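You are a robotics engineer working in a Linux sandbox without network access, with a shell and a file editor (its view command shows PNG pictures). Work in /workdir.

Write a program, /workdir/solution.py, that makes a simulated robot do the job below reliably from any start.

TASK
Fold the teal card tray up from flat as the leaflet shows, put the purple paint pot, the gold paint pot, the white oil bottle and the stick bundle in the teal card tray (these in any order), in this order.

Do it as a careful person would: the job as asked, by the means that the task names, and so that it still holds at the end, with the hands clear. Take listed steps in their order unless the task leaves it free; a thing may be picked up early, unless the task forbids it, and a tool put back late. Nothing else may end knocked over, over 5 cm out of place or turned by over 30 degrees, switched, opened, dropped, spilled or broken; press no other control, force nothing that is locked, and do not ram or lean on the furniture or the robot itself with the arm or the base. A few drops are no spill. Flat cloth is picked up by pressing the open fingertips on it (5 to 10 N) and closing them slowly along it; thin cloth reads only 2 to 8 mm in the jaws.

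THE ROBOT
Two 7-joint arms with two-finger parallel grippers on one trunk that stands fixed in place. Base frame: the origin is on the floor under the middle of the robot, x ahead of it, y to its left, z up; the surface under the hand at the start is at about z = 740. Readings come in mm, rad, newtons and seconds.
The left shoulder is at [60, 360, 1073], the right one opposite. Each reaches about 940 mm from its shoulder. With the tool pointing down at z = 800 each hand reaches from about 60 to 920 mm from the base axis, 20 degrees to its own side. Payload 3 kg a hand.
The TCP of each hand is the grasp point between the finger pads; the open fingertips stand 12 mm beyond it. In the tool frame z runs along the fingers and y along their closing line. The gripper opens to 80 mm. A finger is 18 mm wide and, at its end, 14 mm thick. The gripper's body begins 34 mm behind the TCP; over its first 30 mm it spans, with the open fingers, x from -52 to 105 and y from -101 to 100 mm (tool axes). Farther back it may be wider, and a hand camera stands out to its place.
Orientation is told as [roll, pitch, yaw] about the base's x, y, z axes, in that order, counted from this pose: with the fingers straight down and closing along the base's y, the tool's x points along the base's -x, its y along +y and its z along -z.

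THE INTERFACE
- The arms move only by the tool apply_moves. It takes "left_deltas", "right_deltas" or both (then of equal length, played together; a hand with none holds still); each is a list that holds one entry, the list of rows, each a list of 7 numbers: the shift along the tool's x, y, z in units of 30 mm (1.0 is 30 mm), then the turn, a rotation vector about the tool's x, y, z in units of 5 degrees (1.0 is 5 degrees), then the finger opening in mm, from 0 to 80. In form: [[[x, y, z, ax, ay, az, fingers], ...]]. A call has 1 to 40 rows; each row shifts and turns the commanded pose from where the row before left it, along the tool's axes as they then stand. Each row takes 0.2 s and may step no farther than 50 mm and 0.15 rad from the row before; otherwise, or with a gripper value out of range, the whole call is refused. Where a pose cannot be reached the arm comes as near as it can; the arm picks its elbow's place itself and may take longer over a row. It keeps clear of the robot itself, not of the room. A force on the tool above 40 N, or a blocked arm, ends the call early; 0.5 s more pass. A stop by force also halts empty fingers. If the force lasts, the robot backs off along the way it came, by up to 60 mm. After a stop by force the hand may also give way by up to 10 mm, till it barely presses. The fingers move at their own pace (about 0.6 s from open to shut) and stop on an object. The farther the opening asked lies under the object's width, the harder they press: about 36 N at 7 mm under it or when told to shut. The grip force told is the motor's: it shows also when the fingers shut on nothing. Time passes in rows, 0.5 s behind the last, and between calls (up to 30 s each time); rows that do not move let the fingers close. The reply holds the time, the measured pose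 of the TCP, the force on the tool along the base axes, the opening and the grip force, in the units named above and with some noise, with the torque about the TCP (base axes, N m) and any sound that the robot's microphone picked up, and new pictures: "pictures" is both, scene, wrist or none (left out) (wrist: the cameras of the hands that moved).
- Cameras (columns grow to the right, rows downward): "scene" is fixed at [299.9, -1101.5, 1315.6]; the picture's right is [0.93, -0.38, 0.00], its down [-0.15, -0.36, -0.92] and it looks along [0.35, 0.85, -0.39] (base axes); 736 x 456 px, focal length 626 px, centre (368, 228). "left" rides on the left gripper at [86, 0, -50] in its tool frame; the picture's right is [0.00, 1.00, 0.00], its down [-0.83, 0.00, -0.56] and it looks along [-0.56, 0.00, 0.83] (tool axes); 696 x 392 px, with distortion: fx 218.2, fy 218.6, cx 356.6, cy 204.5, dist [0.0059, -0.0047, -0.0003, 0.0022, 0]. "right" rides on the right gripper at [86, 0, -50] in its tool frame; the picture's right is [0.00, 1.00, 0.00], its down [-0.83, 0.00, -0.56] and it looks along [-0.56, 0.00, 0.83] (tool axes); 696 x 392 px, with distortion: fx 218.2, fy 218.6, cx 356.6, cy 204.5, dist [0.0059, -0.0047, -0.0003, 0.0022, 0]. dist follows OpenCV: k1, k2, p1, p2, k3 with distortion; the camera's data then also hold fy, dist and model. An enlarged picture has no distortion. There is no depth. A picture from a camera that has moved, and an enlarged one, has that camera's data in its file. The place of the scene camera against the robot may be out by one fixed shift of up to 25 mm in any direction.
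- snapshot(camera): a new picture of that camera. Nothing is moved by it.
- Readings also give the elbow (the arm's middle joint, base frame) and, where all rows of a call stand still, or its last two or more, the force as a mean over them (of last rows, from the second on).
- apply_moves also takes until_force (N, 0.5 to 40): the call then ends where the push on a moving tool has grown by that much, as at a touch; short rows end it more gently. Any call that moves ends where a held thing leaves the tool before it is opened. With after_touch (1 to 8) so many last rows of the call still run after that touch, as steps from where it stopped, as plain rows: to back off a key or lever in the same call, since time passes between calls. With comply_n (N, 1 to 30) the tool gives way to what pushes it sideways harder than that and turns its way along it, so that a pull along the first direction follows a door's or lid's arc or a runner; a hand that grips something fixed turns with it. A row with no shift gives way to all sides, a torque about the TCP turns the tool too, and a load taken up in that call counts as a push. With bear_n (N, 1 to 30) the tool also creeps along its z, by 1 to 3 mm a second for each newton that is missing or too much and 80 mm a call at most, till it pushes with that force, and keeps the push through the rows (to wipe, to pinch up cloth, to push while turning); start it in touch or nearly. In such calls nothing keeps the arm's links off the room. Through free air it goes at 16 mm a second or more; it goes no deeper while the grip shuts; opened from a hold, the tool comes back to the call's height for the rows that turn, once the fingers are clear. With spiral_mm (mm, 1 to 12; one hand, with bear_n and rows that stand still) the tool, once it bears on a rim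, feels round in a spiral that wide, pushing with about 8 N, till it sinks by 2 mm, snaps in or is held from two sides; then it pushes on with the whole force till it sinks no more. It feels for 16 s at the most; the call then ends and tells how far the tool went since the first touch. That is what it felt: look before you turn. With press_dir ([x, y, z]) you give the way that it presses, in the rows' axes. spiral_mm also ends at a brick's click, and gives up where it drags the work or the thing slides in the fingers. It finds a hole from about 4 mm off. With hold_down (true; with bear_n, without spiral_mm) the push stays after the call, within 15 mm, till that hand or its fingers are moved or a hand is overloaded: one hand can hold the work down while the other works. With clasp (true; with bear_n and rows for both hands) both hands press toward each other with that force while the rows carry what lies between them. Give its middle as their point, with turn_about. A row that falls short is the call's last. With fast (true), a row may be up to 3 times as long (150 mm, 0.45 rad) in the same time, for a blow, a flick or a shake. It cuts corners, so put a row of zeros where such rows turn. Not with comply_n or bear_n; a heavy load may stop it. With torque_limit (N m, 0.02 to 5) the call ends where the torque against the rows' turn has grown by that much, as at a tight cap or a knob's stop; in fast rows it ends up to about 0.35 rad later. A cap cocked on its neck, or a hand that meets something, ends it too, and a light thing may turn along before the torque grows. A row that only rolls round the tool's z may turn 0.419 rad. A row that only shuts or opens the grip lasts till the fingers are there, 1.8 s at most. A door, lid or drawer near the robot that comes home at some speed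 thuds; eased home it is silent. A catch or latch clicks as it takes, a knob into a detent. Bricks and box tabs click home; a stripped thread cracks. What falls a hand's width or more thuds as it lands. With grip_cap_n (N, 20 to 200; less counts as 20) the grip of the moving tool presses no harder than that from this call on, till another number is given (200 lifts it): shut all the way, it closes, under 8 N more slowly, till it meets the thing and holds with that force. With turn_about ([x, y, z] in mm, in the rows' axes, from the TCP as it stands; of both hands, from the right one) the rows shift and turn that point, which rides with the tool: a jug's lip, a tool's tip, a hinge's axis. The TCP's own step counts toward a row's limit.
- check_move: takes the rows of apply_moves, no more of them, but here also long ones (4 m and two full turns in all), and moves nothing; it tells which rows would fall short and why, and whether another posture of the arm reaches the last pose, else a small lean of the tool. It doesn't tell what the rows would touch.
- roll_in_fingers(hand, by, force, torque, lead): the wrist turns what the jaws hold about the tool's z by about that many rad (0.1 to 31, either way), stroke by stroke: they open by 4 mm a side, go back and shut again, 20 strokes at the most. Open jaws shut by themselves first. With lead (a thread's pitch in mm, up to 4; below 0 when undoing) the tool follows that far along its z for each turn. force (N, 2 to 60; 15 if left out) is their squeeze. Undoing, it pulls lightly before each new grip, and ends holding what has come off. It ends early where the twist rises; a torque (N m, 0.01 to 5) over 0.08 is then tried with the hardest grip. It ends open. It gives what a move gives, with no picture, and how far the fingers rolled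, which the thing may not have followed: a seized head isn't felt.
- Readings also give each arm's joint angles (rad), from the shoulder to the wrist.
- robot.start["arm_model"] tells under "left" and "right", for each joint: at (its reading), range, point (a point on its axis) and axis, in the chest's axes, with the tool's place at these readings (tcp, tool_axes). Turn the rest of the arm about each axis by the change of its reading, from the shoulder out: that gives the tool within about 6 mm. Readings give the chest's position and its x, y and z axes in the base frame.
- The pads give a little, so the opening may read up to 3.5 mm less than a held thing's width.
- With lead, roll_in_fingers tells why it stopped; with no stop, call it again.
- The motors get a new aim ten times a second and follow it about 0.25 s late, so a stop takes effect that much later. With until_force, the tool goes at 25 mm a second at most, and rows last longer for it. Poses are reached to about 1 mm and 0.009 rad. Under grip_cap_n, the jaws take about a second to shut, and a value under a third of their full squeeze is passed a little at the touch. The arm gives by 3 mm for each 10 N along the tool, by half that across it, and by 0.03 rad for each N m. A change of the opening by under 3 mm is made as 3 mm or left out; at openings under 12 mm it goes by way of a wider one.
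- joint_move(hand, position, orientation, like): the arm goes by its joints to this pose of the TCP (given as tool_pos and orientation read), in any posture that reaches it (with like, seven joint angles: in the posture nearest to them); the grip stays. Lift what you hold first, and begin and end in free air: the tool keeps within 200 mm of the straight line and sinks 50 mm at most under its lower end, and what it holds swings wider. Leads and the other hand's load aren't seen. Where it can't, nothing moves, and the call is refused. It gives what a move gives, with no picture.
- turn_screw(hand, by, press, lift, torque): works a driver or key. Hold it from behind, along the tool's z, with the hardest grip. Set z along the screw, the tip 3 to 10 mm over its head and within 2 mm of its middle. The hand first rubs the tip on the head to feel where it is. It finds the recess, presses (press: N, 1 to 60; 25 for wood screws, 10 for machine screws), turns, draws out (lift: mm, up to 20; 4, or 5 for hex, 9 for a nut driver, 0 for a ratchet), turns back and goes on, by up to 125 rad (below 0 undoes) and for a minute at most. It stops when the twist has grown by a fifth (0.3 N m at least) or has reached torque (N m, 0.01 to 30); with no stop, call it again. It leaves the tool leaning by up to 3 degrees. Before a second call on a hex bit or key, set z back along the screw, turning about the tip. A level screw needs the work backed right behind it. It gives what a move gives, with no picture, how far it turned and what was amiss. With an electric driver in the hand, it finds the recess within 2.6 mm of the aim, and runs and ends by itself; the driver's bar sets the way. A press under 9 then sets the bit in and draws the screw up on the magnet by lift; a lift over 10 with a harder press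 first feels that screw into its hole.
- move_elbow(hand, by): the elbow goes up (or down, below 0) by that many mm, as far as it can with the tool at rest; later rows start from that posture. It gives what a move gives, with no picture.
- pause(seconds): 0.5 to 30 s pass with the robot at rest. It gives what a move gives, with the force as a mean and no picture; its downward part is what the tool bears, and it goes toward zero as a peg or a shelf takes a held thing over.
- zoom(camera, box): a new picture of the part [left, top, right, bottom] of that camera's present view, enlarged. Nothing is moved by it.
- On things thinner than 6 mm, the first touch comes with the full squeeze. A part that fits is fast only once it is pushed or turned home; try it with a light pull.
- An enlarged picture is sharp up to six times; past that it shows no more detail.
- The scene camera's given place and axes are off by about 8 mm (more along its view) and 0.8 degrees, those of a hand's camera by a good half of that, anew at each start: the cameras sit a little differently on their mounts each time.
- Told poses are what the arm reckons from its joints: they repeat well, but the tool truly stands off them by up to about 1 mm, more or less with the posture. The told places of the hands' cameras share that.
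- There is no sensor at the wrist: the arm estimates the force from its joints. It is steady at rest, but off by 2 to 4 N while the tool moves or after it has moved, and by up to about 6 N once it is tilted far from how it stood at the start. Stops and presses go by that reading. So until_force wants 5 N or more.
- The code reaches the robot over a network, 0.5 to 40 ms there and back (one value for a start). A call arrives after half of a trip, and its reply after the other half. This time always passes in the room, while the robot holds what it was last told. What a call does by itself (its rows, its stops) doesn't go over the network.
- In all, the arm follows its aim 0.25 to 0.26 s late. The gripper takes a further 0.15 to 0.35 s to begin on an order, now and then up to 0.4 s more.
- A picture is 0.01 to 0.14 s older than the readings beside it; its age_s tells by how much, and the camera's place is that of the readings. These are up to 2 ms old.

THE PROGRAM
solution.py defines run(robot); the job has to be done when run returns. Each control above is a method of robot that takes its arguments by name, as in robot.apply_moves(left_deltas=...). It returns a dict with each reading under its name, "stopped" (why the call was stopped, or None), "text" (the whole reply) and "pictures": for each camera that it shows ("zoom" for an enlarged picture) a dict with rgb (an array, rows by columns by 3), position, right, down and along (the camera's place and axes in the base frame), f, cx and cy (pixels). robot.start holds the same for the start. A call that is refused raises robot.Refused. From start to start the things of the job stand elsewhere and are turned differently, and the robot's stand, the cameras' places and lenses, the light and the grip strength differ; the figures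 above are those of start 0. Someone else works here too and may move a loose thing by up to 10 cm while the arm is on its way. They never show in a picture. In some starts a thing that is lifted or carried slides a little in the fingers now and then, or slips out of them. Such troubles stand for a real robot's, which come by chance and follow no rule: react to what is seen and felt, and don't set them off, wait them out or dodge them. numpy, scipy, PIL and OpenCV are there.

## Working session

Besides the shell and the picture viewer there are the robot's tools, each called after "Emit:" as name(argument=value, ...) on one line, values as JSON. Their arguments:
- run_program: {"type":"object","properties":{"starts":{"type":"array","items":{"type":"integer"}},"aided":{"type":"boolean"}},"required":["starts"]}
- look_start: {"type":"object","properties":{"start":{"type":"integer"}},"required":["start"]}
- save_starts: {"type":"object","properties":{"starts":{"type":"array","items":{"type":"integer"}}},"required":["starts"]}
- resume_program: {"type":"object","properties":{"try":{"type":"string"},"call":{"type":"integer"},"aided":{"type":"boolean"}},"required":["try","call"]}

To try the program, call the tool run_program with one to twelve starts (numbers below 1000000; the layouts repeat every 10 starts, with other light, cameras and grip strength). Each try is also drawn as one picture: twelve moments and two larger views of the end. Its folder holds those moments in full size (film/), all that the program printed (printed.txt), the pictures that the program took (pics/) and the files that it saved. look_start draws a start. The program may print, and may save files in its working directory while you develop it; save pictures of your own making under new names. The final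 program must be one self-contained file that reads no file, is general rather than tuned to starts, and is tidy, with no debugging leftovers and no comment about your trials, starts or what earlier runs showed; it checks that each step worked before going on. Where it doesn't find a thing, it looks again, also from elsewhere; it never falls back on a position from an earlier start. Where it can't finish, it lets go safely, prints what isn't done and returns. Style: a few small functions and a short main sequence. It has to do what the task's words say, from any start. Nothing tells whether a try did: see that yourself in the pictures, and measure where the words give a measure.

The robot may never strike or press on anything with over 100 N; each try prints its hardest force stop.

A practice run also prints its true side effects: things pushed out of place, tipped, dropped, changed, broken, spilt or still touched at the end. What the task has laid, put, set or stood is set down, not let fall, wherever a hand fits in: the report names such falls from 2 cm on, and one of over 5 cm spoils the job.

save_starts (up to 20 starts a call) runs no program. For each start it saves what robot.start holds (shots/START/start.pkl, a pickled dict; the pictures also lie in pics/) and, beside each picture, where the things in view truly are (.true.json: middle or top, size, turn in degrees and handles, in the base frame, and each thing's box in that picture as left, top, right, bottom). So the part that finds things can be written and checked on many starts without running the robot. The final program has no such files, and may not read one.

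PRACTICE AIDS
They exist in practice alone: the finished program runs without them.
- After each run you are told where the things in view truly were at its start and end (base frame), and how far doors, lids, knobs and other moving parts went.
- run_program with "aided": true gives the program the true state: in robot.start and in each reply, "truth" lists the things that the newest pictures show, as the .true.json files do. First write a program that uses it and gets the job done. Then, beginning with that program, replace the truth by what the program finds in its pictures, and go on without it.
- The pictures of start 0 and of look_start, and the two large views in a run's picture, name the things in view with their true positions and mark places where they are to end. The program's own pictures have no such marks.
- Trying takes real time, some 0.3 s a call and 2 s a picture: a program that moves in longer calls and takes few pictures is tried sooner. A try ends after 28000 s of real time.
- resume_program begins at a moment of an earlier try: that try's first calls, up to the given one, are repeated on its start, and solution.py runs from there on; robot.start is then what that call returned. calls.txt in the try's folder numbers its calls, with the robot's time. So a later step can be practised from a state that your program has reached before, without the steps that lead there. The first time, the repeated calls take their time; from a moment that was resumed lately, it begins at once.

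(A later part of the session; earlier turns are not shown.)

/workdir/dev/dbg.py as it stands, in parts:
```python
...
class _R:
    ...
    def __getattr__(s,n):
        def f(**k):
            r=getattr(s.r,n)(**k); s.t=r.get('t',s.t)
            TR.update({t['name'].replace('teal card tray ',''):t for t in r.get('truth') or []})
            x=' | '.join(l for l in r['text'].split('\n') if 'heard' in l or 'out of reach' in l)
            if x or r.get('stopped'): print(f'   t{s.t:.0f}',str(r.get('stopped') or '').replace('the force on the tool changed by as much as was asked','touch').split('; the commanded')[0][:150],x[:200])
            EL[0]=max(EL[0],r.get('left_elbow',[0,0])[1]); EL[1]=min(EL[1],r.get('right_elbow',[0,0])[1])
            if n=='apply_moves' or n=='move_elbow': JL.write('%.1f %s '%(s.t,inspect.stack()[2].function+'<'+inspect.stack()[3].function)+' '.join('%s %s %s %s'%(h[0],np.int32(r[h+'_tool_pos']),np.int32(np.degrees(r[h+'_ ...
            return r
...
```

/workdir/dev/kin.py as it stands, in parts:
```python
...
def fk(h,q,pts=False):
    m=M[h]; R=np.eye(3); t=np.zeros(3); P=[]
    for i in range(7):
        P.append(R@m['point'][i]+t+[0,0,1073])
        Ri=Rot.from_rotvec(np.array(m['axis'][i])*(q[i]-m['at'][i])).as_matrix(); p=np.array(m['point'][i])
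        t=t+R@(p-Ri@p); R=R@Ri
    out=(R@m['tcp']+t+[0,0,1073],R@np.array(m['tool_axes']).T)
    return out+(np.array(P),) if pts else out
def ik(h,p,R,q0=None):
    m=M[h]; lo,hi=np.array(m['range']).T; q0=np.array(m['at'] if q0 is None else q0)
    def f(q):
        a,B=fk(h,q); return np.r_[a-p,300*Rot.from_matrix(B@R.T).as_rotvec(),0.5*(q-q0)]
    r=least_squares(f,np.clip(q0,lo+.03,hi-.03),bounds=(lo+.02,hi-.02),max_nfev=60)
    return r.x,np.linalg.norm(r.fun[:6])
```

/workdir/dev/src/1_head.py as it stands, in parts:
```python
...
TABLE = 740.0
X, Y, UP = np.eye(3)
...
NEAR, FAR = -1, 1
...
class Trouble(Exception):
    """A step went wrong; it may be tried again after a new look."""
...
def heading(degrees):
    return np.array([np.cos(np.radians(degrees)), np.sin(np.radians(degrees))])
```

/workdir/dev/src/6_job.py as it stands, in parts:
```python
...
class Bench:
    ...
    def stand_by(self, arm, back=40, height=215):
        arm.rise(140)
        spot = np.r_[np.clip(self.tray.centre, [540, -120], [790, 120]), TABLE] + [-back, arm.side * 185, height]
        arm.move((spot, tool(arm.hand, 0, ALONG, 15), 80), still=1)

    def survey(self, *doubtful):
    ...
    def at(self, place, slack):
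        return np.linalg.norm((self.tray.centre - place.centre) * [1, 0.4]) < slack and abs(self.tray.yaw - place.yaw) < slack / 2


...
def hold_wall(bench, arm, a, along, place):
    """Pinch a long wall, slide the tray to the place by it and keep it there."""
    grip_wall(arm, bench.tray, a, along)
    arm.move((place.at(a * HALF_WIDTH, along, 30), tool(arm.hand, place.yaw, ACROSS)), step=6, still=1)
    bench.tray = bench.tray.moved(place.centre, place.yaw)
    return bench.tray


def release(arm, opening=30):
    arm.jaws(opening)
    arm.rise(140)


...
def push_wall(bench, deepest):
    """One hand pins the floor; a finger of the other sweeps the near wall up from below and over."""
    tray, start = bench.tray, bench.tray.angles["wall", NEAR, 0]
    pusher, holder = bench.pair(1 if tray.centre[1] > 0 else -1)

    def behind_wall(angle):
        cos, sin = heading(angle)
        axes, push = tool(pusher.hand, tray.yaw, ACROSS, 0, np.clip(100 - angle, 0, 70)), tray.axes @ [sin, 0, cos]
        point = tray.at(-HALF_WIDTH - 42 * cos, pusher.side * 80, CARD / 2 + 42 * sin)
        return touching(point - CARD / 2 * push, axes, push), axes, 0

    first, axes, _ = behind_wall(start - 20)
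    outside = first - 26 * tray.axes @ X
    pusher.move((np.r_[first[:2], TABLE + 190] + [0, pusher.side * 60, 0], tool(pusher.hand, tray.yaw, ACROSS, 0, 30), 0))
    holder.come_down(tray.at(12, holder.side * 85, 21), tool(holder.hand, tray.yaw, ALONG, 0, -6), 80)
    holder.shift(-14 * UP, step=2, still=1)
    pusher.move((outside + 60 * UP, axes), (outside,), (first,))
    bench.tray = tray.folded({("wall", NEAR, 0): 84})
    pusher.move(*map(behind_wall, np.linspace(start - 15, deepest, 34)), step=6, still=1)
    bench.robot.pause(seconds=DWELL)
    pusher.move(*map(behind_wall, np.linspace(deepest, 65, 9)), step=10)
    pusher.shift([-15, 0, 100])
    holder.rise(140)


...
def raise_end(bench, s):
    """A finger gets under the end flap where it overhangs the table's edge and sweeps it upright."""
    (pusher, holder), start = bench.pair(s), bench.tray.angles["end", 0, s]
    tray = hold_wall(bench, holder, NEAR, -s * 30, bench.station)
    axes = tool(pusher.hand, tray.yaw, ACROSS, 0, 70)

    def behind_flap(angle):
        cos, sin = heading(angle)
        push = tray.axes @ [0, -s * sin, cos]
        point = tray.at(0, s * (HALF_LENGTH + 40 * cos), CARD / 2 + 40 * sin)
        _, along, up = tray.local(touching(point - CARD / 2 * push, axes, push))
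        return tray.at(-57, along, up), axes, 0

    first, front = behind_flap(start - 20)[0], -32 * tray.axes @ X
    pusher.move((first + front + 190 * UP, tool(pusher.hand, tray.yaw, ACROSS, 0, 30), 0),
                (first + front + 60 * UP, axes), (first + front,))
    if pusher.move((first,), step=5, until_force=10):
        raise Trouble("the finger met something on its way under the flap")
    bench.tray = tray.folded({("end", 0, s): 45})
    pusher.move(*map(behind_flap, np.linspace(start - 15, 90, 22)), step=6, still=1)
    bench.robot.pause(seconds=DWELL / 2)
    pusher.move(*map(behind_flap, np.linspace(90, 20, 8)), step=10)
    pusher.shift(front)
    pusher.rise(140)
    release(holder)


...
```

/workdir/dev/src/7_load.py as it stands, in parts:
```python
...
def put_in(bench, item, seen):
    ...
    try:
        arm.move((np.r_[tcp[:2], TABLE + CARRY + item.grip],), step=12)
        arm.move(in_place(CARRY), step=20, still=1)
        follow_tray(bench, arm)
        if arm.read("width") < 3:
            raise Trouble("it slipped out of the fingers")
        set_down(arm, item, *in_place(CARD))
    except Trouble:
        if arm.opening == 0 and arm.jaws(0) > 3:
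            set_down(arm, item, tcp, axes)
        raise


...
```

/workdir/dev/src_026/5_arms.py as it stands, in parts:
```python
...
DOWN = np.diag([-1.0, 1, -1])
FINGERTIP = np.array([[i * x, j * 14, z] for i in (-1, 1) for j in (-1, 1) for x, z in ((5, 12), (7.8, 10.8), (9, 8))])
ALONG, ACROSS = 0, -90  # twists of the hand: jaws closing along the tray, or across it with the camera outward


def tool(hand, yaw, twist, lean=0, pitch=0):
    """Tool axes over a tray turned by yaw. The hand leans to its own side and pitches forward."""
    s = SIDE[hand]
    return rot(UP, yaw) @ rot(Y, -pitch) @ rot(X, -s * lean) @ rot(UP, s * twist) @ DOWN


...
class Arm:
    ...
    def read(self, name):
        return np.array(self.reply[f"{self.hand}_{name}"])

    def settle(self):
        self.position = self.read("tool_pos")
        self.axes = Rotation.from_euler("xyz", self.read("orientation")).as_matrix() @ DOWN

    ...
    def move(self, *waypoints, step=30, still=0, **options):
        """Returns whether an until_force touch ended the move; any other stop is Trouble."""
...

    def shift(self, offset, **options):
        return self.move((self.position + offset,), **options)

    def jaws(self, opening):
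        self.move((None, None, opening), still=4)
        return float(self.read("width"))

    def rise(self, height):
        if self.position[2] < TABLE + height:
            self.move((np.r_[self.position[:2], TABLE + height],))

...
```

```bash
cd /workdir; grep -v '^$' runs/030_start1008/printed.txt | tail -62 | cut -c1-230; cat dev/pr; cat dev/resume_load.py
```

```text
gold paint pot: something is in its place
t849 [647.7 -41.6  -0.5] 91 93 98 95 95 89 94 98 181 180 fit 0.003 err [ 1.7 -0.6 -0.5]  true 90 90 90 90 90 90 90 90 179 179 el 365 -446
   seen [('stic', array([ 9. , -3.2,  3.9]), 0.9), ('purp', array([-28.8, -38.3,   0. ]), 0.83), ('whit', array([ 667.6, -401. ,  747.1]), 0.76), ('gold', array([729.1, 304.4, 746.3]), 0.88)]
   close gold paint pot (array([728.6, 304.2, 747.7]), 8, 0.92) 0 0 0
   true [726.0, 303.0, 771.0] 85.0 0 [749.0, 793.0]
   t895 stopped in row 14 (left hand): touch 
   down -1.2216298017381177 [-0.1 -0.1 -0.4] 45.9
gold paint pot: the card does not look like the tray
t908 [647.6 -41.3  -0.6] 91 93 98 95 95 89 94 98 181 180 fit 0.003 err [ 1.6 -0.3 -0.6]  true 90 90 90 90 90 90 90 90 179 179 el 366 -420
   seen [('stic', array([ 8.5, -3.4,  4.7]), 0.9), ('purp', array([-28.9, -38.3,   0. ]), 0.85), ('whit', array([ 667.5, -401.1,  747.5]), 0.76), ('gold', array([729.3, 305.2, 746.6]), 0.88)]
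   close gold paint pot (array([729.7, 304.9, 746.9]), 4, 0.92) 0 0 0
   true [727.0, 304.0, 771.0] 85.0 0 [749.0, 793.0]
   t954 stopped in row 14 (left hand): touch 
   down -0.6047890481742115 [0.7 0.  0.1] 45.5
gold paint pot: the card does not look like the tray
t966 [647.6 -41.4  -0.5] 91 93 98 95 95 89 94 98 181 180 fit 0.003 err [ 1.6 -0.4 -0.5]  true 90 90 90 90 90 90 90 90 179 179 el 370 -410
   seen [('stic', array([ 8.8, -3.4,  3.4]), 0.9), ('purp', array([-28.9, -38.4,   0. ]), 0.86), ('whit', array([ 667.5, -401.2,  747. ]), 0.76), ('gold', array([729.5, 306.5, 746.9]), 0.88)]
   close gold paint pot (array([730. , 306.6, 746.5]), -23, 0.92) 0 0 0
   true [727.0, 305.0, 771.0] 85.0 0 [749.0, 793.0]
   t997 stopped in row 9 (left hand): the held thing left the tool heard: thud
   down -12.000000000000796 [ 0.3  1.  -0.3] 0.0
gold paint pot: the left hand stopped: stopped in row 9 (left hand): the held thing left the tool; the commanded pose is now the measured one
t1019 [647.8 -41.3  -0.5] 91 93 98 95 95 89 94 98 181 180 fit 0.003 err [ 1.8 -0.3 -0.5]  true 90 90 90 90 90 90 90 90 179 179 el 377 -403
   seen [('stic', array([ 8.9, -3.4,  3.9]), 0.9), ('purp', array([-29. , -38.4,   0. ]), 0.85), ('gold', array([692.9, 183.2, 740.3]), 0.86), ('whit', array([ 667.7, -401.4,  746.7]), 0.75)]
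   close gold paint pot (array([692.2, 182.2, 740. ]), -7, 0.92) 0 0 0
   true [691.0, 181.0, 762.0] 80.0 0 [740.0, 784.0]
   t1065 stopped in row 15 (left hand): touch 
   down -1.8999999999999773 [-0.1  0.4 -0.1] 45.5
gold paint pot: the card does not look like the tray
t1076 [647.7 -41.3  -0.6] 91 93 98 95 95 89 94 98 181 180 fit 0.002 err [ 1.7 -0.3 -0.6]  true -99 -99 90 90 90 90 90 90 179 179 el 379 -392
   seen [('stic', array([ 8.8, -3.2,  4.9]), 0.9), ('purp', array([-28.9, -38.4,   0. ]), 0.83), ('gold', array([692.6, 185.2, 740. ]), 0.86), ('whit', array([ 667.3, -400.9,  747.8]), 0.76)]
   close gold paint pot (array([691.9, 184.3, 740. ]), -30, 0.92) 0 0 0
   true [690.0, 183.0, 762.0] 81.0 0 [740.0, 784.0]
gold paint pot: it is not in the fingers
t1112 [647.6 -41.5  -0.6] 91 93 98 95 95 89 94 98 181 180 fit 0.003 err [ 1.6 -0.5 -0.6]  true -99 -99 90 90 90 90 90 90 179 179 el 384 -382
   seen [('stic', array([ 8.8, -3.1,  4. ]), 0.9), ('purp', array([-28.9, -37.7,   0. ]), 0.82), ('whit', array([ 667.4, -401.5,  746.3]), 0.75)]
   seen [('stic', array([ 8.8, -3.1,  4. ]), 0.9), ('purp', array([-28.8, -38.8,   0. ]), 0.87), ('whit', array([ 667.4, -401.5,  746.3]), 0.75), ('gold', array([617. , 203.2, 740. ]), 0.84)]
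   close gold paint pot (array([616.4, 202.7, 740. ]), -29, 0.92) 0 0 0
   true [615.0, 201.0, 762.0] 81.0 0 [740.0, 784.0]
   t1156 stopped in row 7 (left hand): the held thing left the tool heard: thud
   down -12.000000000000568 [ 0.3  0.5 -0.1] 0.0
gold paint pot: the left hand stopped: stopped in row 7 (left hand): the held thing left the tool; the commanded pose is now the measured one
t1177 [647.8 -41.4  -0.6] 91 93 98 95 95 89 94 98 181 180 fit 0.003 err [ 1.8 -0.4 -0.6]  true -99 -99 90 90 90 90 90 90 179 179 el 393 -380
   seen [('stic', array([ 8.9, -3.3,  4.2]), 0.9), ('purp', array([-29. , -38.4,   0. ]), 0.85), ('whit', array([ 667.7, -400.9,  747. ]), 0.75)]
   seen [('stic', array([ 8.9, -3.3,  4.2]), 0.9), ('purp', array([-28.9, -39. ,   0. ]), 0.87), ('whit', array([ 667.7, -400.9,  747. ]), 0.75), ('gold', array([603., 118., 740.]), 0.84)]
   close gold paint pot (array([601.4, 126.6, 740. ]), 22, 0.92) 0 30 0
   true [601.0, 125.0, 762.0] 80.0 0 [740.0, 784.0]
   t1236 stopped in row 15 (left hand): touch 
   down 1.0 [ 0.9  0.6 -0.1] 45.5
gold paint pot: the card does not look like the tray
t1247 [647.5 -41.3  -0.5] 91 93 98 95 95 89 94 98 181 180 fit 0.003 err [ 1.5 -0.3 -0.5]  true 90 -99 90 90 90 90 90 90 179 179 el 403 -370
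   seen [('stic', array([ 9.2, -3.6,  4. ]), 0.9), ('purp', array([-28.7, -38.5,   0. ]), 0.89), ('whit', array([ 667.4, -401.6,  746.2]), 0.76)]
   seen [('stic', array([ 9.2, -3.6,  4. ]), 0.9), ('purp', array([-28.7, -38.5,   0. ]), 0.89), ('whit', array([ 667.4, -401.6,  746.2]), 0.76), ('gold', array([603. , 120.4, 740. ]), 0.84)]
   close gold paint pot (array([602.3, 127. , 740. ]), -14, 0.92) 0 -30 0
   true [601.0, 127.0, 762.0] 81.0 0 [740.0, 784.0]
   t1305 stopped in row 15 (left hand): touch 
   down -0.39999999999997726 [ 0.7  1.4 -0.7] 45.5
gold paint pot: the card does not look like the tray
t1316 [647.8 -41.4  -0.6] 91 93 98 95 95 89 94 98 181 180 fit 0.002 err [ 1.8 -0.4 -0.6]  true 90 -99 90 90 90 90 90 90 179 179 el 422 -360
   seen [('stic', array([ 8.7, -3.3,  4.8]), 0.9), ('purp', array([-29. , -38.3,   0. ]), 0.88), ('whit', array([ 667.5, -401.2,  746.9]), 0.76)]
   t1331 stopped in row 2 (left hand): the arm was blocked 
Not done: the left hand stopped: stopped in row 2 (left hand): the arm was blocked; the commanded pose is now the measured one
#!/bin/bash
d=$(ls -d /workdir/runs/* | sort -t/ -k4 -n | tail -1); [ -n "$1" ] && d=$(ls -d /workdir/runs/$1* | tail -1); grep -v "^$" $d/printed.txt | sed "s/array//g" | cut -c1-220
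def get_bearings(b):
    b.mounts[:]=np.array([5.5,-3.9,7.4,0.4,0.1,-0.4,-1.7,2.,3.1,0.,-0.4,0.7]).reshape(2,6); b.station=Tray([584.4,-22.5],0)
    b.tray=Tray([646,-23],0,{c:(180 if c[0]=='roll' else 90) for c in Tray.CREASES}); b.survey()
def fold_tray(b): pass
```

```bash
cd /workdir/dev; cp -r src src_032; python3 - <<'E'
import re
p='src/5_arms.py'; s=open(p).read()
s=s.replace('''ALONG, ACROSS = 0, -90  # twists of the hand: jaws closing along the tray, or across it with the camera outward
''','''ALONG, ACROSS = 0, -90  # twists of the hand: jaws closing along the tray, or across it with the camera outward
OVERHAND = (10, 10, 5, 125, 15, 42, 3)  # joint angles with the elbow up and the fingers pointing down
UNDERHAND = (35, 15, 5, 145, -131, 56, 73)  # and with the fingers pointing forward
''')
s=s.replace('''    def shift(self, offset''','''    def swing(self, position, axes, posture, opening):
        """Travel by the joints, so that elbow and wrist arrive in a known posture."""
        try:
            self.reply = self.robot.joint_move(
                hand=self.hand, position=position.tolist(), like=np.radians(posture).tolist(),
                orientation=Rotation.from_matrix(axes @ DOWN).as_euler("xyz").tolist())
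            self.position, self.axes = position, axes
            if self.reply["stopped"]:
                self.settle()
                raise Trouble(f"the {self.hand} hand stopped: {self.reply['stopped']}")
        except self.robot.Refused:
            pass
        self.move((position, axes, opening), still=1)

    def shift(self, offset''')
open(p,'w').write(s)
p='src/6_job.py'; s=open(p).read()
s=s.replace('''        arm.move((spot, tool(arm.hand, 0, ALONG, 15), 80), still=1)
''','''        arm.swing(spot, tool(arm.hand, 0, ALONG, 15), OVERHAND, 80)
''')
s=s.replace('''    def behind_wall(angle):
        cos, sin = heading(angle)
        axes, push = tool(pusher.hand, tray.yaw, ACROSS, 0, np.clip(100 - angle, 0, 70)), tray.axes @ [sin, 0, cos]
''','''    def behind_wall(angle, pitch=70):
        cos, sin = heading(angle)
        axes, push = tool(pusher.hand, tray.yaw, ACROSS, 0, np.clip(100 - angle, 0, pitch)), tray.axes @ [sin, 0, cos]
''')
s=s.replace('''    pusher.move((np.r_[first[:2], TABLE + 190] + [0, pusher.side * 60, 0], tool(pusher.hand, tray.yaw, ACROSS, 0, 30), 0))
''','''    pusher.swing(np.r_[outside[:2], TABLE + 200] + [0, pusher.side * 40, 0], axes, UNDERHAND, 0)
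''')
s=s.replace('''    pusher.move((outside + 60 * UP, axes), (outside,), (first,))''','''    pusher.move((outside + 60 * UP,), (outside,), (first,))''')
s=s.replace('''    pusher.move(*map(behind_wall, np.linspace(deepest, 65, 9)), step=10)
    pusher.shift([-15, 0, 100])
''','''    pusher.move(*[behind_wall(angle, 0) for angle in np.linspace(deepest, 65, 9)], step=10)
    pusher.shift([-10, 0, 110])
''')
s=s.replace('''    pusher.move((first + front + 190 * UP, tool(pusher.hand, tray.yaw, ACROSS, 0, 30), 0),
                (first + front + 60 * UP, axes), (first + front,))
''','''    pusher.move((first + front + 60 * UP,), (first + front,))
''')
s=s.replace('''    tray = hold_wall(bench, holder, NEAR, -s * 30, bench.station)
    axes = tool(pusher.hand, tray.yaw, ACROSS, 0, 70)
''','''    tray, axes = bench.station, tool(pusher.hand, bench.station.yaw, ACROSS, 0, 70)
    pusher.swing(tray.at(-90, s * 180, 200), axes, UNDERHAND, 0)
    tray = hold_wall(bench, holder, NEAR, -s * 30, bench.station)
''')
s=s.replace('''    pusher.shift(front)
    pusher.rise(140)
    release(holder)
''','''    pusher.shift(front)
    pusher.move((tray.at(-90, s * 180, 200),))
    release(holder)
''')
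open(p,'w').write(s)
p='src/7_load.py'; s=open(p).read()
s=s.replace("if arm.opening == 0 and arm.jaws(0) > 3:","if arm.opening == 0 and arm.jaws(0) > 3 and arm.jaws(0) > item.size[1] - 6:")
open(p,'w').write(s)
p='dbg.py'; s=open(p).read()
s=s.replace("n=='move_elbow'","n=='joint_move'")
open(p,'w').write(s)
E
grep -n "def raise_end" -A28 src/6_job.py; sed -n 140,175p ../runs/032_start1002/joints.txt | cut -c1-120
```

```text
216:def raise_end(bench, s):
217-    """A finger gets under the end flap where it overhangs the table's edge and sweeps it upright."""
218-    (pusher, holder), start = bench.pair(s), bench.tray.angles["end", 0, s]
219-    tray, axes = bench.station, tool(pusher.hand, bench.station.yaw, ACROSS, 0, 70)
220-    pusher.swing(tray.at(-90, s * 180, 200), axes, UNDERHAND, 0)
221-    tray = hold_wall(bench, holder, NEAR, -s * 30, bench.station)
222-
223-    def behind_flap(angle):
224-        cos, sin = heading(angle)
225-        push = tray.axes @ [0, -s * sin, cos]
226-        point = tray.at(0, s * (HALF_LENGTH + 40 * cos), CARD / 2 + 40 * sin)
227-        _, along, up = tray.local(touching(point - CARD / 2 * push, axes, push))
228-        return tray.at(-57, along, up), axes, 0
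229-
230-    first, front = behind_flap(start - 20)[0], -32 * tray.axes @ X
231-    pusher.move((first + front + 60 * UP,), (first + front,))
232-    if pusher.move((first,), step=5, until_force=10):
233-        raise Trouble("the finger met something on its way under the flap")
234-    bench.tray = tray.folded({("end", 0, s): 45})
235-    pusher.move(*map(behind_flap, np.linspace(start - 15, 90, 22)), step=6, still=1)
236-    bench.robot.pause(seconds=DWELL / 2)
237-    pusher.move(*map(behind_flap, np.linspace(90, 20, 8)), step=10)
238-    pusher.shift(front)
239-    pusher.move((tray.at(-90, s * 180, 200),))
240-    release(holder)
241-
242-
243-def on_inner_wall(end, roll, reach):
244-    """(along, up) of the point on the inner wall's outer face that lies `reach` from its crease."""
455.0 roll_end<close_end l [582  59 813] [ 17  32  12 114 -11  33  37] [ 282  273 1296]
461.3 roll_end<close_end l [582  45 773] [ 19  38  11 112 -13  30  40] [ 300  258 1269]
463.6 seat_tabs<roll_end l [582  51 774] [ 19  37  10 112 -13  30  39] [ 298  260 1272]
466.1 seat_tabs<roll_end l [583  50 773] [ 26  39   5 108 -18  39  46] [ 291  235 1265]
467.8 seat_tabs<roll_end l [582  51 773] [ 19  38  10 112 -13  30  39] [ 299  258 1271]
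469.8 jaws<seat_tabs l [582  51 771] [ 19  38  10 112 -13  30  39] [ 298  258 1269]
470.7 rise<seat_tabs l [582  51 830] [ 18  30  12 114 -11  35  38] [ 274  269 1302]
472.2 seat_tabs<roll_end l [582  55 816] [ 18  32  11 114 -11  34  38] [ 280  269 1296]
476.1 seat_tabs<roll_end l [583  53 808] [ 18  33  11 114 -11  33  38] [ 283  267 1291]
477.6 rise<seat_tabs l [582  55 880] [ 28  24   2 115  -1  40  31] [ 239  260 1327]
479.5 jaws<release r [ 645 -115  770] [ 15  41   7 105  -8  32 -62] [ 318 -278 1255]
480.8 rise<release r [ 645 -115  880] [ 15  28   7 108  -5  43 -64] [ 272 -290 1310]
482.5 stand_by<survey l [543 141 955] [ 15   4   6 133  21  38   5] [ 159  322 1382]
486.1 stand_by<survey r [ 543 -229  955] [ 10   0   1 137  22  40  -5] [ 145 -342 1388]
491.3 come_down<grip_wall l [520 -14 815] [ 25  31  13 117 -12  32 -41] [ 261  244 1300]
494.0 come_down<grip_wall l [521 -13 769] [ 26  37  11 115 -14  28 -40] [ 281  231 1275]
496.1 jaws<grip_wall l [521 -13 769] [ 26  37  11 115 -14  28 -40] [ 281  231 1276]
497.1 hold_wall<raise_end l [521 -13 769] [ 26  37  11 115 -14  28 -40] [ 281  231 1276]
502.2 raise_end<close_end r [ 496 -171  715] [  23   41    8  142 -149   76   86] [ 303 -240 1254]
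504.1 raise_end<close_end r [ 528 -172  715] [  22   42    7  138 -151   72   85] [ 308 -247 1252]
509.5 raise_end<close_end r [ 526 -153  784] [  22   29    9  143 -147   66   81] [ 264 -259 1306]
517.3 raise_end<close_end r [ 528 -189  743] [  21   36    6  142 -153   70   85] [ 294 -260 1278]
518.2 shift<raise_end r [ 495 -189  742] [  22   35    7  146 -150   74   86] [ 288 -253 1281]
519.7 rise<raise_end r [ 495 -188  880] [  20    7    9  156 -146   56   79] [ 169 -305 1376]
521.6 jaws<release l [521 -13 770] [ 26  37  11 115 -15  28 -40] [ 280  231 1276]
522.9 rise<release l [520 -13 879] [ 23  23  16 117 -10  39 -43] [ 235  260 1330]
528.6 stand_by<survey r [ 543 -228  954] [-76  37  88 136 -33  44  35] [ 186 -532 1321]
532.1 stand_by<survey l [542 141 954] [ 13   4   8 133  21  38   4] [ 160  324 1381]
537.4 come_down<grip_wall l [644  29 815] [ 19  41  11  97 -11  41 -53] [ 309  255 1255]
540.1 come_down<grip_wall l [644  29 770] [ 19  46  10  96 -12  37 -52] [ 323  248 1230]
542.0 jaws<grip_wall l [644  29 770] [ 19  46  10  96 -12  37 -52] [ 323  248 1230]
543.0 hold_wall<roll_end l [644  29 770] [ 19  46  10  96 -12  37 -52] [ 323  248 1230]
544.5 come_down<roll_end r [ 585 -275  863] [-53  36  62 127 -48  44  41] [ 247 -491 1305]
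547.0 come_down<roll_end r [ 585 -275  818] [-48  40  55 126 -54  41  44] [ 271 -495 1282]
552.5 roll_end<close_end r [ 584 -147  813] [-31  45  53 119 -54  44  56] [ 314 -438 1260]
558.8 roll_end<close_end r [ 584 -132  772] [-26  50  48 116 -58  42  59] [ 336 -427 1232]
```

```bash
cd /workdir/dev; sed -i 's/s \* 180, 200/s * 150, 200/' src/6_job.py; cat > k2.py <<'E'
from kin import *
import itertools
exec(open('src/1_head.py').read()+open('src/2_tray.py').read()+open('src/5_arms.py').read())
np.set_printoptions(precision=0,suppress=True)
B=np.array([[x,y,z] for x in(-52,105) for y in(-101,101) for z in(-34,-64)]+[[0,0,12]])
for ty in(-70,0,70):
  q0,e0=ik('left',np.array([543,ty+185,955.]),tool('left',0,0,15),np.radians(OVERHAND))
  q1,e1=ik('left',np.array([494,ty+150,940.]),tool('left',0,-90,0,70),np.radians(UNDERHAND))
  print(ty,np.degrees(q0),np.degrees(q1),e0,e1)
  for k in np.linspace(0,1,7):
    p,R=fk('left',q0+(q1-q0)*k); P=p+B@R.T; print('  ',p,P[P[:,2].argmin()],P[:,1].min(),P[:,1].max())
E
python3 k2.py; ./mk2 dbg.py
```

```text
-70 [ 15.   6.  10. 132.  21.  38.   9.] [  36.    4.    6.  147. -125.   51.   65.] 0.00028696122029422087 0.0004473451151478302
   [543. 115. 955.] [543. 112. 943.] 26.241245191690737 229.1230914675564
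   [515. 126. 933.] [515. 126. 921.] 14.733157376870011 246.0540731892293
   [499. 140. 920.] [501. 143. 908.] 13.214828625752986 262.2437552480267
   [496. 148. 916.] [350. 132. 887.] 22.00493268935476 266.08853161851505
   [500. 143. 921.] [363. 171. 867.] 31.756076072915732 255.0745446337372
   [502. 120. 931.] [393. 191. 858.] 34.745274624369245 227.9868587527183
   [494.  80. 940.] [428. 185. 857.] 27.99994903649757 185.00017951147532
0 [ 11.   2.   6. 136.  22.  40.   0.] [  32.   -2.    2.  154. -136.   48.   70.] 0.0004426552017171392 0.0005254304687520255
   [543. 185. 955.] [543. 182. 943.] 96.24111963166628 299.12292413003604
   [515. 200. 934.] [514. 201. 922.] 87.79269222712743 317.6146164673996
   [500. 217. 923.] [501. 221. 911.] 88.71712300872217 333.49664551633333
   [498. 226. 922.] [481. 113. 889.] 98.27453567915555 336.2786128770978
   [503. 219. 928.] [366. 243. 871.] 106.57871253408726 324.6251788645718
   [505. 192. 935.] [395. 263. 861.] 106.70781188010687 297.689179756598
   [494. 150. 940.] [428.  98. 857.] 97.99966273835102 254.99983533123498
70 [  7.   0.   2. 138.  23.  42.  -8.] [  27.   -6.   -3.  160. -148.   46.   75.] 0.0006018099433417431 0.0009648749510519565
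   [543. 255. 955.] [543. 252. 943.] 166.24100213450302 369.1228460589126
   [514. 276. 935.] [513. 277. 923.] 162.69053244786616 390.3611284489852
   [500. 296. 927.] [501. 301. 916.] 167.41776276432262 406.2348340710146
   [500. 306. 929.] [489. 195. 888.] 178.01895241451894 407.6444941061729
   [506. 296. 935.] [474. 200. 873.] 183.98495109090175 394.89880521802115
   [508. 266. 940.] [458. 190. 864.] 179.80214357301446 367.7260828867461
   [494. 220. 940.] [428. 168. 857.] 167.99925693860516 324.9994771458688
```

Emit:
run_program(starts=[1000,1001,1003,1004], aided=true)

```text
start 1000: the program ran to its end; ended at 836 s after 428 calls; force stops 0; side effects: none; picture: runs/033_start1000/film.png
truly, at the start (base frame, mm): teal card tray middle [717.0, -1.0, 741.0], turned -115.0 degrees; purple paint pot middle [685.0, 381.0, 771.0], turned -115.0 degrees; teal card tray inside top [720.0, -2.0, 743.0], turned -115.0 degrees; gold paint pot middle [785.0, 334.0, 771.0], turned -115.0 degrees; white oil bottle middle [812.0, -407.0, 781.0], turned 78.0 degrees; stick bundle middle [680.0, -378.0, 759.0], turned 168.0 degrees; teal card tray left front ear middle [690.0, 147.0, 741.0], turned to 0.0 degrees (shut 90.0, open 0.0); teal card tray front wall middle [637.0, 37.0, 741.0], turned to 0.0 degrees (shut 90.0, open 0.0); teal card tray left outer wall middle [770.0, 113.0, 741.0], turned to 0.0 degrees (shut 90.0, open 0.0); teal card tray left wall top middle [782.0, 140.0, 741.0], turned to 0.0 degrees (shut 90.0, open 0.0); teal card tray left inner wall middle [795.0, 166.0, 741.0], turned to 0.0 degrees (shut 90.0, open 0.0); pot board middle [730.0, 359.0, 744.0], turned -115.0 degrees; teal card tray right front ear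 middle [586.0, -75.0, 741.0], turned to 0.0 degrees (shut 90.0, open 0.0); sundries board middle [729.0, -388.0, 744.0], turned 78.0 degrees; teal card tray right inner wall middle [639.0, -168.0, 741.0], turned to 0.0 degrees (shut 90.0, open 0.0); teal card tray right wall top middle [651.0, -141.0, 741.0], turned to 0.0 degrees (shut 90.0, open 0.0)
truly, at the end (base frame, mm): teal card tray middle [643.0, -10.0, 741.0], turned 89.0 degrees; purple paint pot middle [611.0, -46.0, 765.0], turned -117.0 degrees; teal card tray inside top [639.0, -9.0, 743.0], turned 89.0 degrees; gold paint pot middle [612.0, 27.0, 765.0], turned -117.0 degrees; white oil bottle middle [683.0, -11.0, 775.0], turned 77.0 degrees; stick bundle middle [651.0, -10.0, 753.0], turned -91.0 degrees; pot board middle [730.0, 359.0, 744.0], turned -115.0 degrees; sundries board middle [729.0, -388.0, 744.0], turned 78.0 degrees; teal card tray left wall top middle [642.0, -105.0, 795.0], turned to 80.6 degrees (shut 90.0, open 0.0); teal card tray left front ear middle [676.0, -105.0, 767.0], turned to 89.5 degrees (shut 90.0, open 0.0); teal card tray right wall top middle [644.0, 86.0, 795.0], turned to 80.4 degrees (shut 90.0, open 0.0); teal card tray left outer wall middle [642.0, -108.0, 768.0], turned to 89.5 degrees (shut 90.0, open 0.0); teal card tray left inner wall middle [642.0, -101.0, 770.0], turned to 98.5 degrees (shut 90.0, open 0.0); teal card tray right front ear middle [679.0, 85.0, 767.0], turned to 89.5 degrees (shut 90.0, open 0.0); teal card tray right outer wall middle [644.0, 89.0, 768.0], turned to 89.5 degrees (shut 90.0, open 0.0); teal card tray right inner wall middle [644.0, 82.0, 770.0], turned to 98.7 degrees (shut 90.0, open 0.0)
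truly, parts that move: teal card tray left front ear turns from 90 (shut) to 0 (open) degrees: 0 at the start, -8.6 to 153.9 on the way, 89.5 at the end; teal card tray front wall turns from 90 (shut) to 0 (open) degrees: 0 at the start, 0 to 138.7 on the way, 90 at the end; teal card tray left outer wall turns from 90 (shut) to 0 (open) degrees: 0 at the start, 0 to 90.6 on the way, 89.5 at the end; teal card tray left wall top turns from 90 (shut) to 0 (open) degrees: 0 at the start, 0 to 98.6 on the way, 80.6 at the end; teal card tray left inner wall turns from 90 (shut) to 0 (open) degrees: 0 at the start, 0 to 110.9 on the way, 98.5 at the end; teal card tray right front ear turns from 90 (shut) to 0 (open) degrees: 0 at the start, -8.6 to 157.4 on the way, 89.5 at the end; teal card tray right inner wall turns from 90 (shut) to 0 (open) degrees: 0 at the start, 0 to 110.4 on the way, 98.7 at the end; teal card tray right wall top turns from 90 (shut) to 0 (open) degrees: 0 at the start, 0 to 99.2 on the way, 80.4 at the end
 el 358 -358
   seen [('stic', array([ 5.1, -1. ,  9. ]), 0.89), ('purp', array([-32.5, -36.7,   4.8]), 0.91), ('gold', array([-32.8,  36.5,   5.4]), 0.9), ('whit', array([ 809.9, -407.9,  749. ]), 0.63)]
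   close white oil bottle (array([ 810.1, -407.2,  749. ]), 5, 0.77) 0 0 0
   true [812.0, -407.0, 781.0] 78.0 0 [749.0, 813.0]
   watch [642.  -10.2  -0.8] 0.022 0.012 28.9
   t812 stopped in row 15 (right hand): touch 
   down 0.7000000000000455 [-0.3 -1.9  2. ] 28.9
t822 [643.2 -10.4  -0.9] 90 92 92 91 91 93 89 89 180 180 fit 0.000 err [ 0.2 -0.4  0.1]  true 90 90 90 90 90 90 90 90 179 179 el 357 -379
   seen [('stic', array([ 5.5, -1.4,  9. ]), 0.89), ('purp', array([-32.3, -36.8,   4.1]), 0.91), ('gold', array([-32.6,  36.8,   4.6]), 0.9), ('whit', array([39.3, -0.8,  3.5]), 0.77)]

start 1001: the program ran to its end; ended at 848 s after 426 calls; force stops 0; side effects: none; picture: runs/033_start1001/film.png
truly, at the start (base frame, mm): teal card tray middle [745.0, -54.0, 741.0], turned 94.0 degrees; purple paint pot middle [783.0, 328.0, 771.0], turned 89.0 degrees; teal card tray inside top [741.0, -54.0, 743.0], turned 94.0 degrees; gold paint pot middle [673.0, 331.0, 771.0], turned 89.0 degrees; white oil bottle middle [670.0, -356.0, 781.0], turned -87.0 degrees; stick bundle middle [805.0, -348.0, 759.0], turned 3.0 degrees; pot board middle [733.0, 329.0, 744.0], turned 89.0 degrees; teal card tray right inner wall middle [730.0, 130.0, 741.0], turned to 0.0 degrees (shut 90.0, open 0.0); teal card tray right wall top middle [733.0, 100.0, 741.0], turned to 0.0 degrees (shut 90.0, open 0.0); teal card tray right back ear middle [649.0, 61.0, 741.0], turned to 0.0 degrees (shut 90.0, open 0.0); teal card tray right outer wall middle [735.0, 71.0, 741.0], turned to 0.0 degrees (shut 90.0, open 0.0); teal card tray left back ear middle [668.0, -182.0, 741.0], turned to 0.0 degrees (shut 90.0, open 0.0); teal card tray right front ear middle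 [822.0, 75.0, 741.0], turned to 0.0 degrees (shut 90.0, open 0.0); teal card tray back wall middle [657.0, -61.0, 741.0], turned to 0.0 degrees (shut 90.0, open 0.0); teal card tray left wall top middle [757.0, -208.0, 741.0], turned to 0.0 degrees (shut 90.0, open 0.0); teal card tray left inner wall middle [759.0, -238.0, 741.0], turned to 0.0 degrees (shut 90.0, open 0.0)
truly, at the end (base frame, mm): teal card tray middle [644.0, -6.0, 741.0], turned -90.0 degrees; purple paint pot middle [612.0, -43.0, 765.0], turned 89.0 degrees; teal card tray inside top [648.0, -6.0, 743.0], turned -90.0 degrees; gold paint pot middle [612.0, 32.0, 765.0], turned 89.0 degrees; white oil bottle middle [682.0, -6.0, 775.0], turned -86.0 degrees; stick bundle middle [652.0, -6.0, 753.0], turned 91.0 degrees; pot board middle [733.0, 329.0, 744.0], turned 89.0 degrees; sundries board middle [755.0, -351.0, 744.0], turned -87.0 degrees; teal card tray right wall top middle [644.0, -101.0, 795.0], turned to 88.2 degrees (shut 90.0, open 0.0); teal card tray right back ear middle [678.0, -101.0, 767.0], turned to 89.5 degrees (shut 90.0, open 0.0); teal card tray left wall top middle [643.0, 90.0, 795.0], turned to 80.2 degrees (shut 90.0, open 0.0); teal card tray right outer wall middle [644.0, -104.0, 768.0], turned to 89.5 degrees (shut 90.0, open 0.0); teal card tray left back ear middle [678.0, 90.0, 767.0], turned to 89.5 degrees (shut 90.0, open 0.0); teal card tray right inner wall middle [644.0, -97.0, 769.0], turned to 91.1 degrees (shut 90.0, open 0.0); teal card tray left outer wall middle [643.0, 93.0, 768.0], turned to 89.6 degrees (shut 90.0, open 0.0); teal card tray left inner wall middle [643.0, 86.0, 770.0], turned to 98.9 degrees (shut 90.0, open 0.0)
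truly, parts that move: teal card tray right inner wall turns from 90 (shut) to 0 (open) degrees: 0 at the start, 0 to 110.6 on the way, 91.1 at the end; teal card tray right wall top turns from 90 (shut) to 0 (open) degrees: 0 at the start, 0 to 99.4 on the way, 88.2 at the end; teal card tray right back ear turns from 90 (shut) to 0 (open) degrees: 0 at the start, -10.5 to 157.5 on the way, 89.5 at the end; teal card tray right outer wall turns from 90 (shut) to 0 (open) degrees: 0 at the start, -0.1 to 90.6 on the way, 89.5 at the end; teal card tray left back ear turns from 90 (shut) to 0 (open) degrees: 0 at the start, -10.5 to 154.5 on the way, 89.5 at the end; teal card tray right front ear turns from 90 (shut) to 0 (open) degrees: 0 at the start, -8.8 to 156 on the way, 89.5 at the end; teal card tray back wall turns from 90 (shut) to 0 (open) degrees: 0 at the start, 0 to 139.6 on the way, 90 at the end; teal card tray left wall top turns from 90 (shut) to 0 (open) degrees: 0 at the start, 0 to 98.8 on the way, 80.2 at the end
9 el 358 -358
   seen [('stic', array([ 6.8, -1.4,  8.5]), 0.9), ('purp', array([-32. , -37. ,   3.4]), 0.88), ('gold', array([-32.3,  37.2,   4.1]), 0.84), ('whit', array([ 670.4, -354.4,  748.4]), 0.75)]
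   close white oil bottle (array([ 670.2, -354.4,  749. ]), 1, 0.78) 0 0 0
   true [670.0, -356.0, 781.0] -87.0 0 [749.0, 813.0]
   watch [643.8  -5.5  -0.4] 0.011 0.008 28.7
   t823 stopped in row 15 (right hand): touch 
   down 0.39999999999997726 [-0.3  0.7  0.7] 28.7
t834 [645.   -4.6   0.2] 89 92 92 91 93 91 89 88 180 180 fit 0.000 err [1.  1.4 0.2]  true 91 90 90 90 90 90 90 90 179 179 el 359 -357
   seen [('stic', array([ 6.6, -1.5,  9. ]), 0.9), ('purp', array([-32.1, -37.2,   3.3]), 0.89), ('gold', array([-32.4,  37.2,   3.7]), 0.86), ('whit', array([38.2, -0.6,  3. ]), 0.78)]

start 1003: the program ran to its end; ended at 842 s after 431 calls; force stops 0; side effects: none; picture: runs/033_start1003/film.png
truly, at the start (base frame, mm): teal card tray middle [766.0, 4.0, 741.0], turned -89.0 degrees; purple paint pot middle [684.0, 316.0, 771.0], turned -106.0 degrees; teal card tray inside top [770.0, 4.0, 743.0], turned -89.0 degrees; gold paint pot middle [790.0, 285.0, 771.0], turned -106.0 degrees; white oil bottle middle [666.0, -372.0, 781.0], turned -82.0 degrees; stick bundle middle [800.0, -353.0, 759.0], turned 8.0 degrees; teal card tray left front ear middle [676.0, 124.0, 741.0], turned to 0.0 degrees (shut 90.0, open 0.0); sundries board middle [750.0, -360.0, 744.0], turned -82.0 degrees; teal card tray front wall middle [678.0, 2.0, 741.0], turned to 0.0 degrees (shut 90.0, open 0.0); teal card tray right front ear middle [682.0, -120.0, 741.0], turned to 0.0 degrees (shut 90.0, open 0.0); teal card tray right inner wall middle [771.0, -180.0, 741.0], turned to 0.0 degrees (shut 90.0, open 0.0); teal card tray right wall top middle [770.0, -151.0, 741.0], turned to 0.0 degrees (shut 90.0, open 0.0); teal card tray left wall top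 middle [762.0, 159.0, 741.0], turned to 0.0 degrees (shut 90.0, open 0.0); teal card tray left outer wall middle [763.0, 129.0, 741.0], turned to 0.0 degrees (shut 90.0, open 0.0); teal card tray left inner wall middle [762.0, 188.0, 741.0], turned to 0.0 degrees (shut 90.0, open 0.0); teal card tray right outer wall middle [769.0, -121.0, 741.0], turned to 0.0 degrees (shut 90.0, open 0.0)
truly, at the end (base frame, mm): teal card tray middle [644.0, -31.0, 741.0], turned 91.0 degrees; purple paint pot middle [617.0, -69.0, 765.0], turned -105.0 degrees; teal card tray inside top [640.0, -31.0, 743.0], turned 91.0 degrees; gold paint pot middle [614.0, 5.0, 765.0], turned -105.0 degrees; white oil bottle middle [682.0, -30.0, 775.0], turned -80.0 degrees; stick bundle middle [652.0, -34.0, 753.0], turned 91.0 degrees; pot board middle [732.0, 302.0, 744.0], turned -106.0 degrees; sundries board middle [750.0, -360.0, 744.0], turned -82.0 degrees; teal card tray left wall top middle [645.0, -126.0, 795.0], turned to 82.9 degrees (shut 90.0, open 0.0); teal card tray left front ear middle [679.0, -126.0, 767.0], turned to 89.5 degrees (shut 90.0, open 0.0); teal card tray left outer wall middle [645.0, -130.0, 768.0], turned to 89.5 degrees (shut 90.0, open 0.0); teal card tray left inner wall middle [645.0, -123.0, 769.0], turned to 96.3 degrees (shut 90.0, open 0.0); teal card tray right wall top middle [643.0, 64.0, 795.0], turned to 79.7 degrees (shut 90.0, open 0.0); teal card tray right front ear middle [678.0, 64.0, 767.0], turned to 89.5 degrees (shut 90.0, open 0.0); teal card tray right outer wall middle [643.0, 67.0, 768.0], turned to 89.6 degrees (shut 90.0, open 0.0); teal card tray right inner wall middle [643.0, 60.0, 770.0], turned to 99.4 degrees (shut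 90.0, open 0.0)
truly, parts that move: teal card tray left front ear turns from 90 (shut) to 0 (open) degrees: 0 at the start, -9.1 to 156.9 on the way, 89.5 at the end; teal card tray front wall turns from 90 (shut) to 0 (open) degrees: 0 at the start, 0 to 139 on the way, 90.1 at the end; teal card tray right front ear turns from 90 (shut) to 0 (open) degrees: 0 at the start, -9.1 to 157.1 on the way, 89.5 at the end; teal card tray right inner wall turns from 90 (shut) to 0 (open) degrees: 0 at the start, 0 to 110.3 on the way, 99.4 at the end; teal card tray right wall top turns from 90 (shut) to 0 (open) degrees: 0 at the start, 0 to 98.6 on the way, 79.7 at the end; teal card tray left wall top turns from 90 (shut) to 0 (open) degrees: 0 at the start, 0 to 99.4 on the way, 82.9 at the end; teal card tray left outer wall turns from 90 (shut) to 0 (open) degrees: 0 at the start, 0 to 90.6 on the way, 89.5 at the end; teal card tray left inner wall turns from 90 (shut) to 0 (open) degrees: 0 at the start, 0 to 110.4 on the way, 96.3 at the end
 179 el 356 -358
   seen [('stic', array([ 6.5, -4.6,  9. ]), 0.9), ('purp', array([-27.9, -39.3,   5.5]), 0.91), ('gold', array([-29.5,  34.2,   6.3]), 0.9), ('whit', array([ 668.7, -373.1,  749. ]), 0.75)]
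   close white oil bottle (array([ 667.6, -372.6,  749. ]), 1, 0.79) 0 0 0
   true [666.0, -372.0, 781.0] -82.0 0 [749.0, 813.0]
   watch [646.  -32.9   1.2] 0.022 0.009 29.4
   t819 stopped in row 15 (right hand): touch 
   down 0.7000000000000455 [0.  1.3 1.8] 29.4
t829 [644.8 -32.    1.3] 89 92 92 90 93 92 89 88 180 180 fit 0.001 err [ 0.8 -1.   0.3]  true 90 90 90 90 90 90 90 90 179 179 el 358 -363
   seen [('stic', array([ 6.9, -4.4,  7.9]), 0.9), ('purp', array([-27.9, -39.1,   3. ]), 0.91), ('gold', array([-29.5,  35.6,   3.5]), 0.9), ('whit', array([38.9, -0.6,  2.7]), 0.79)]

start 1004: the program ran to its end; ended at 851 s after 432 calls; force stops 0; side effects: none; picture: runs/033_start1004/film.png
truly, at the start (base frame, mm): teal card tray middle [730.0, -63.0, 741.0], turned 87.0 degrees; purple paint pot middle [830.0, 375.0, 771.0], turned 131.0 degrees; teal card tray inside top [726.0, -63.0, 743.0], turned 87.0 degrees; gold paint pot middle [746.0, 303.0, 771.0], turned 131.0 degrees; white oil bottle middle [676.0, -387.0, 781.0], turned -91.0 degrees; stick bundle middle [811.0, -390.0, 759.0], turned -1.0 degrees; teal card tray left back ear middle [637.0, -181.0, 741.0], turned to 0.0 degrees (shut 90.0, open 0.0); teal card tray left inner wall middle [721.0, -247.0, 741.0], turned to 0.0 degrees (shut 90.0, open 0.0); teal card tray left wall top middle [722.0, -218.0, 741.0], turned to 0.0 degrees (shut 90.0, open 0.0); teal card tray right inner wall middle [739.0, 121.0, 741.0], turned to 0.0 degrees (shut 90.0, open 0.0); teal card tray right back ear middle [649.0, 63.0, 741.0], turned to 0.0 degrees (shut 90.0, open 0.0); teal card tray left outer wall middle [724.0, -188.0, 741.0], turned to 0.0 degrees (shut 90.0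, open 0.0); pot board middle [792.0, 343.0, 744.0], turned 131.0 degrees; teal card tray right wall top middle [737.0, 91.0, 741.0], turned to 0.0 degrees (shut 90.0, open 0.0); sundries board middle [761.0, -389.0, 744.0], turned -91.0 degrees; teal card tray right outer wall middle [736.0, 62.0, 741.0], turned to 0.0 degrees (shut 90.0, open 0.0)
truly, at the end (base frame, mm): teal card tray middle [643.0, -59.0, 741.0], turned -90.0 degrees; purple paint pot middle [611.0, -95.0, 765.0], turned 131.0 degrees; teal card tray inside top [647.0, -59.0, 743.0], turned -90.0 degrees; gold paint pot middle [611.0, -22.0, 765.0], turned 131.0 degrees; white oil bottle middle [682.0, -59.0, 775.0], turned -92.0 degrees; stick bundle middle [649.0, -57.0, 753.0], turned 90.0 degrees; pot board middle [792.0, 343.0, 744.0], turned 131.0 degrees; sundries board middle [761.0, -389.0, 744.0], turned -91.0 degrees; teal card tray right wall top middle [643.0, -154.0, 795.0], turned to 85.5 degrees (shut 90.0, open 0.0); teal card tray right outer wall middle [643.0, -157.0, 768.0], turned to 89.5 degrees (shut 90.0, open 0.0); teal card tray right inner wall middle [643.0, -150.0, 769.0], turned to 93.7 degrees (shut 90.0, open 0.0); teal card tray back wall middle [704.0, -59.0, 768.0], turned to 90.1 degrees (shut 90.0, open 0.0); teal card tray left wall top middle [643.0, 36.0, 795.0], turned to 81.7 degrees (shut 90.0, open 0.0); teal card tray left back ear middle [677.0, 36.0, 767.0], turned to 89.5 degrees (shut 90.0, open 0.0); teal card tray left outer wall middle [643.0, 40.0, 768.0], turned to 89.5 degrees (shut 90.0, open 0.0); teal card tray left inner wall middle [643.0, 33.0, 769.0], turned to 97.4 degrees (shut 90.0, open 0.0)
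truly, parts that move: teal card tray left back ear turns from 90 (shut) to 0 (open) degrees: 0 at the start, -7.5 to 155.5 on the way, 89.5 at the end; teal card tray left inner wall turns from 90 (shut) to 0 (open) degrees: 0 at the start, 0 to 109.9 on the way, 97.4 at the end; teal card tray left wall top turns from 90 (shut) to 0 (open) degrees: 0 at the start, 0 to 98.5 on the way, 81.7 at the end; teal card tray right inner wall turns from 90 (shut) to 0 (open) degrees: 0 at the start, 0 to 109 on the way, 93.7 at the end; teal card tray right back ear turns from 90 (shut) to 0 (open) degrees: 0 at the start, -7.5 to 155.8 on the way, 89.5 at the end; teal card tray left outer wall turns from 90 (shut) to 0 (open) degrees: 0 at the start, 0 to 90.6 on the way, 89.5 at the end; teal card tray right wall top turns from 90 (shut) to 0 (open) degrees: 0 at the start, 0 to 99.6 on the way, 85.5 at the end; teal card tray right outer wall turns from 90 (shut) to 0 (open) degrees: 0 at the start, 0 to 90.6 on the way, 89.5 at the end
el 356 -357
   seen [('stic', array([ 5. , -0.4,  8.6]), 0.89), ('purp', array([-32. , -36.8,   3.9]), 0.91), ('gold', array([-32.3,  36.2,   4.8]), 0.9), ('whit', array([ 675.6, -386.2,  748.9]), 0.75)]
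   close white oil bottle (array([ 675.3, -386.9,  749. ]), 4, 0.78) 0 0 0
   true [676.0, -387.0, 781.0] -91.0 0 [749.0, 813.0]
   watch [642.1 -59.9  -0.1] 0.013 0.009 29.4
   t824 stopped in row 15 (right hand): touch 
   down 0.7000000000000455 [-1.8 -0.5  1.2] 29.4
t837 [642.6 -58.9   0. ] 90 91 91 89 91 91 89 88 180 180 fit 0.001 err [-0.4  0.1  0. ]  true 90 90 90 90 90 90 90 90 179 179 el 358 -366
   seen [('stic', array([ 5. , -0.4,  8.7]), 0.89), ('purp', array([-31.8, -36.8,   4.4]), 0.91), ('gold', array([-32. ,  36.2,   4.8]), 0.9), ('whit', array([38.6, -0.7,  3.8]), 0.78)]
```

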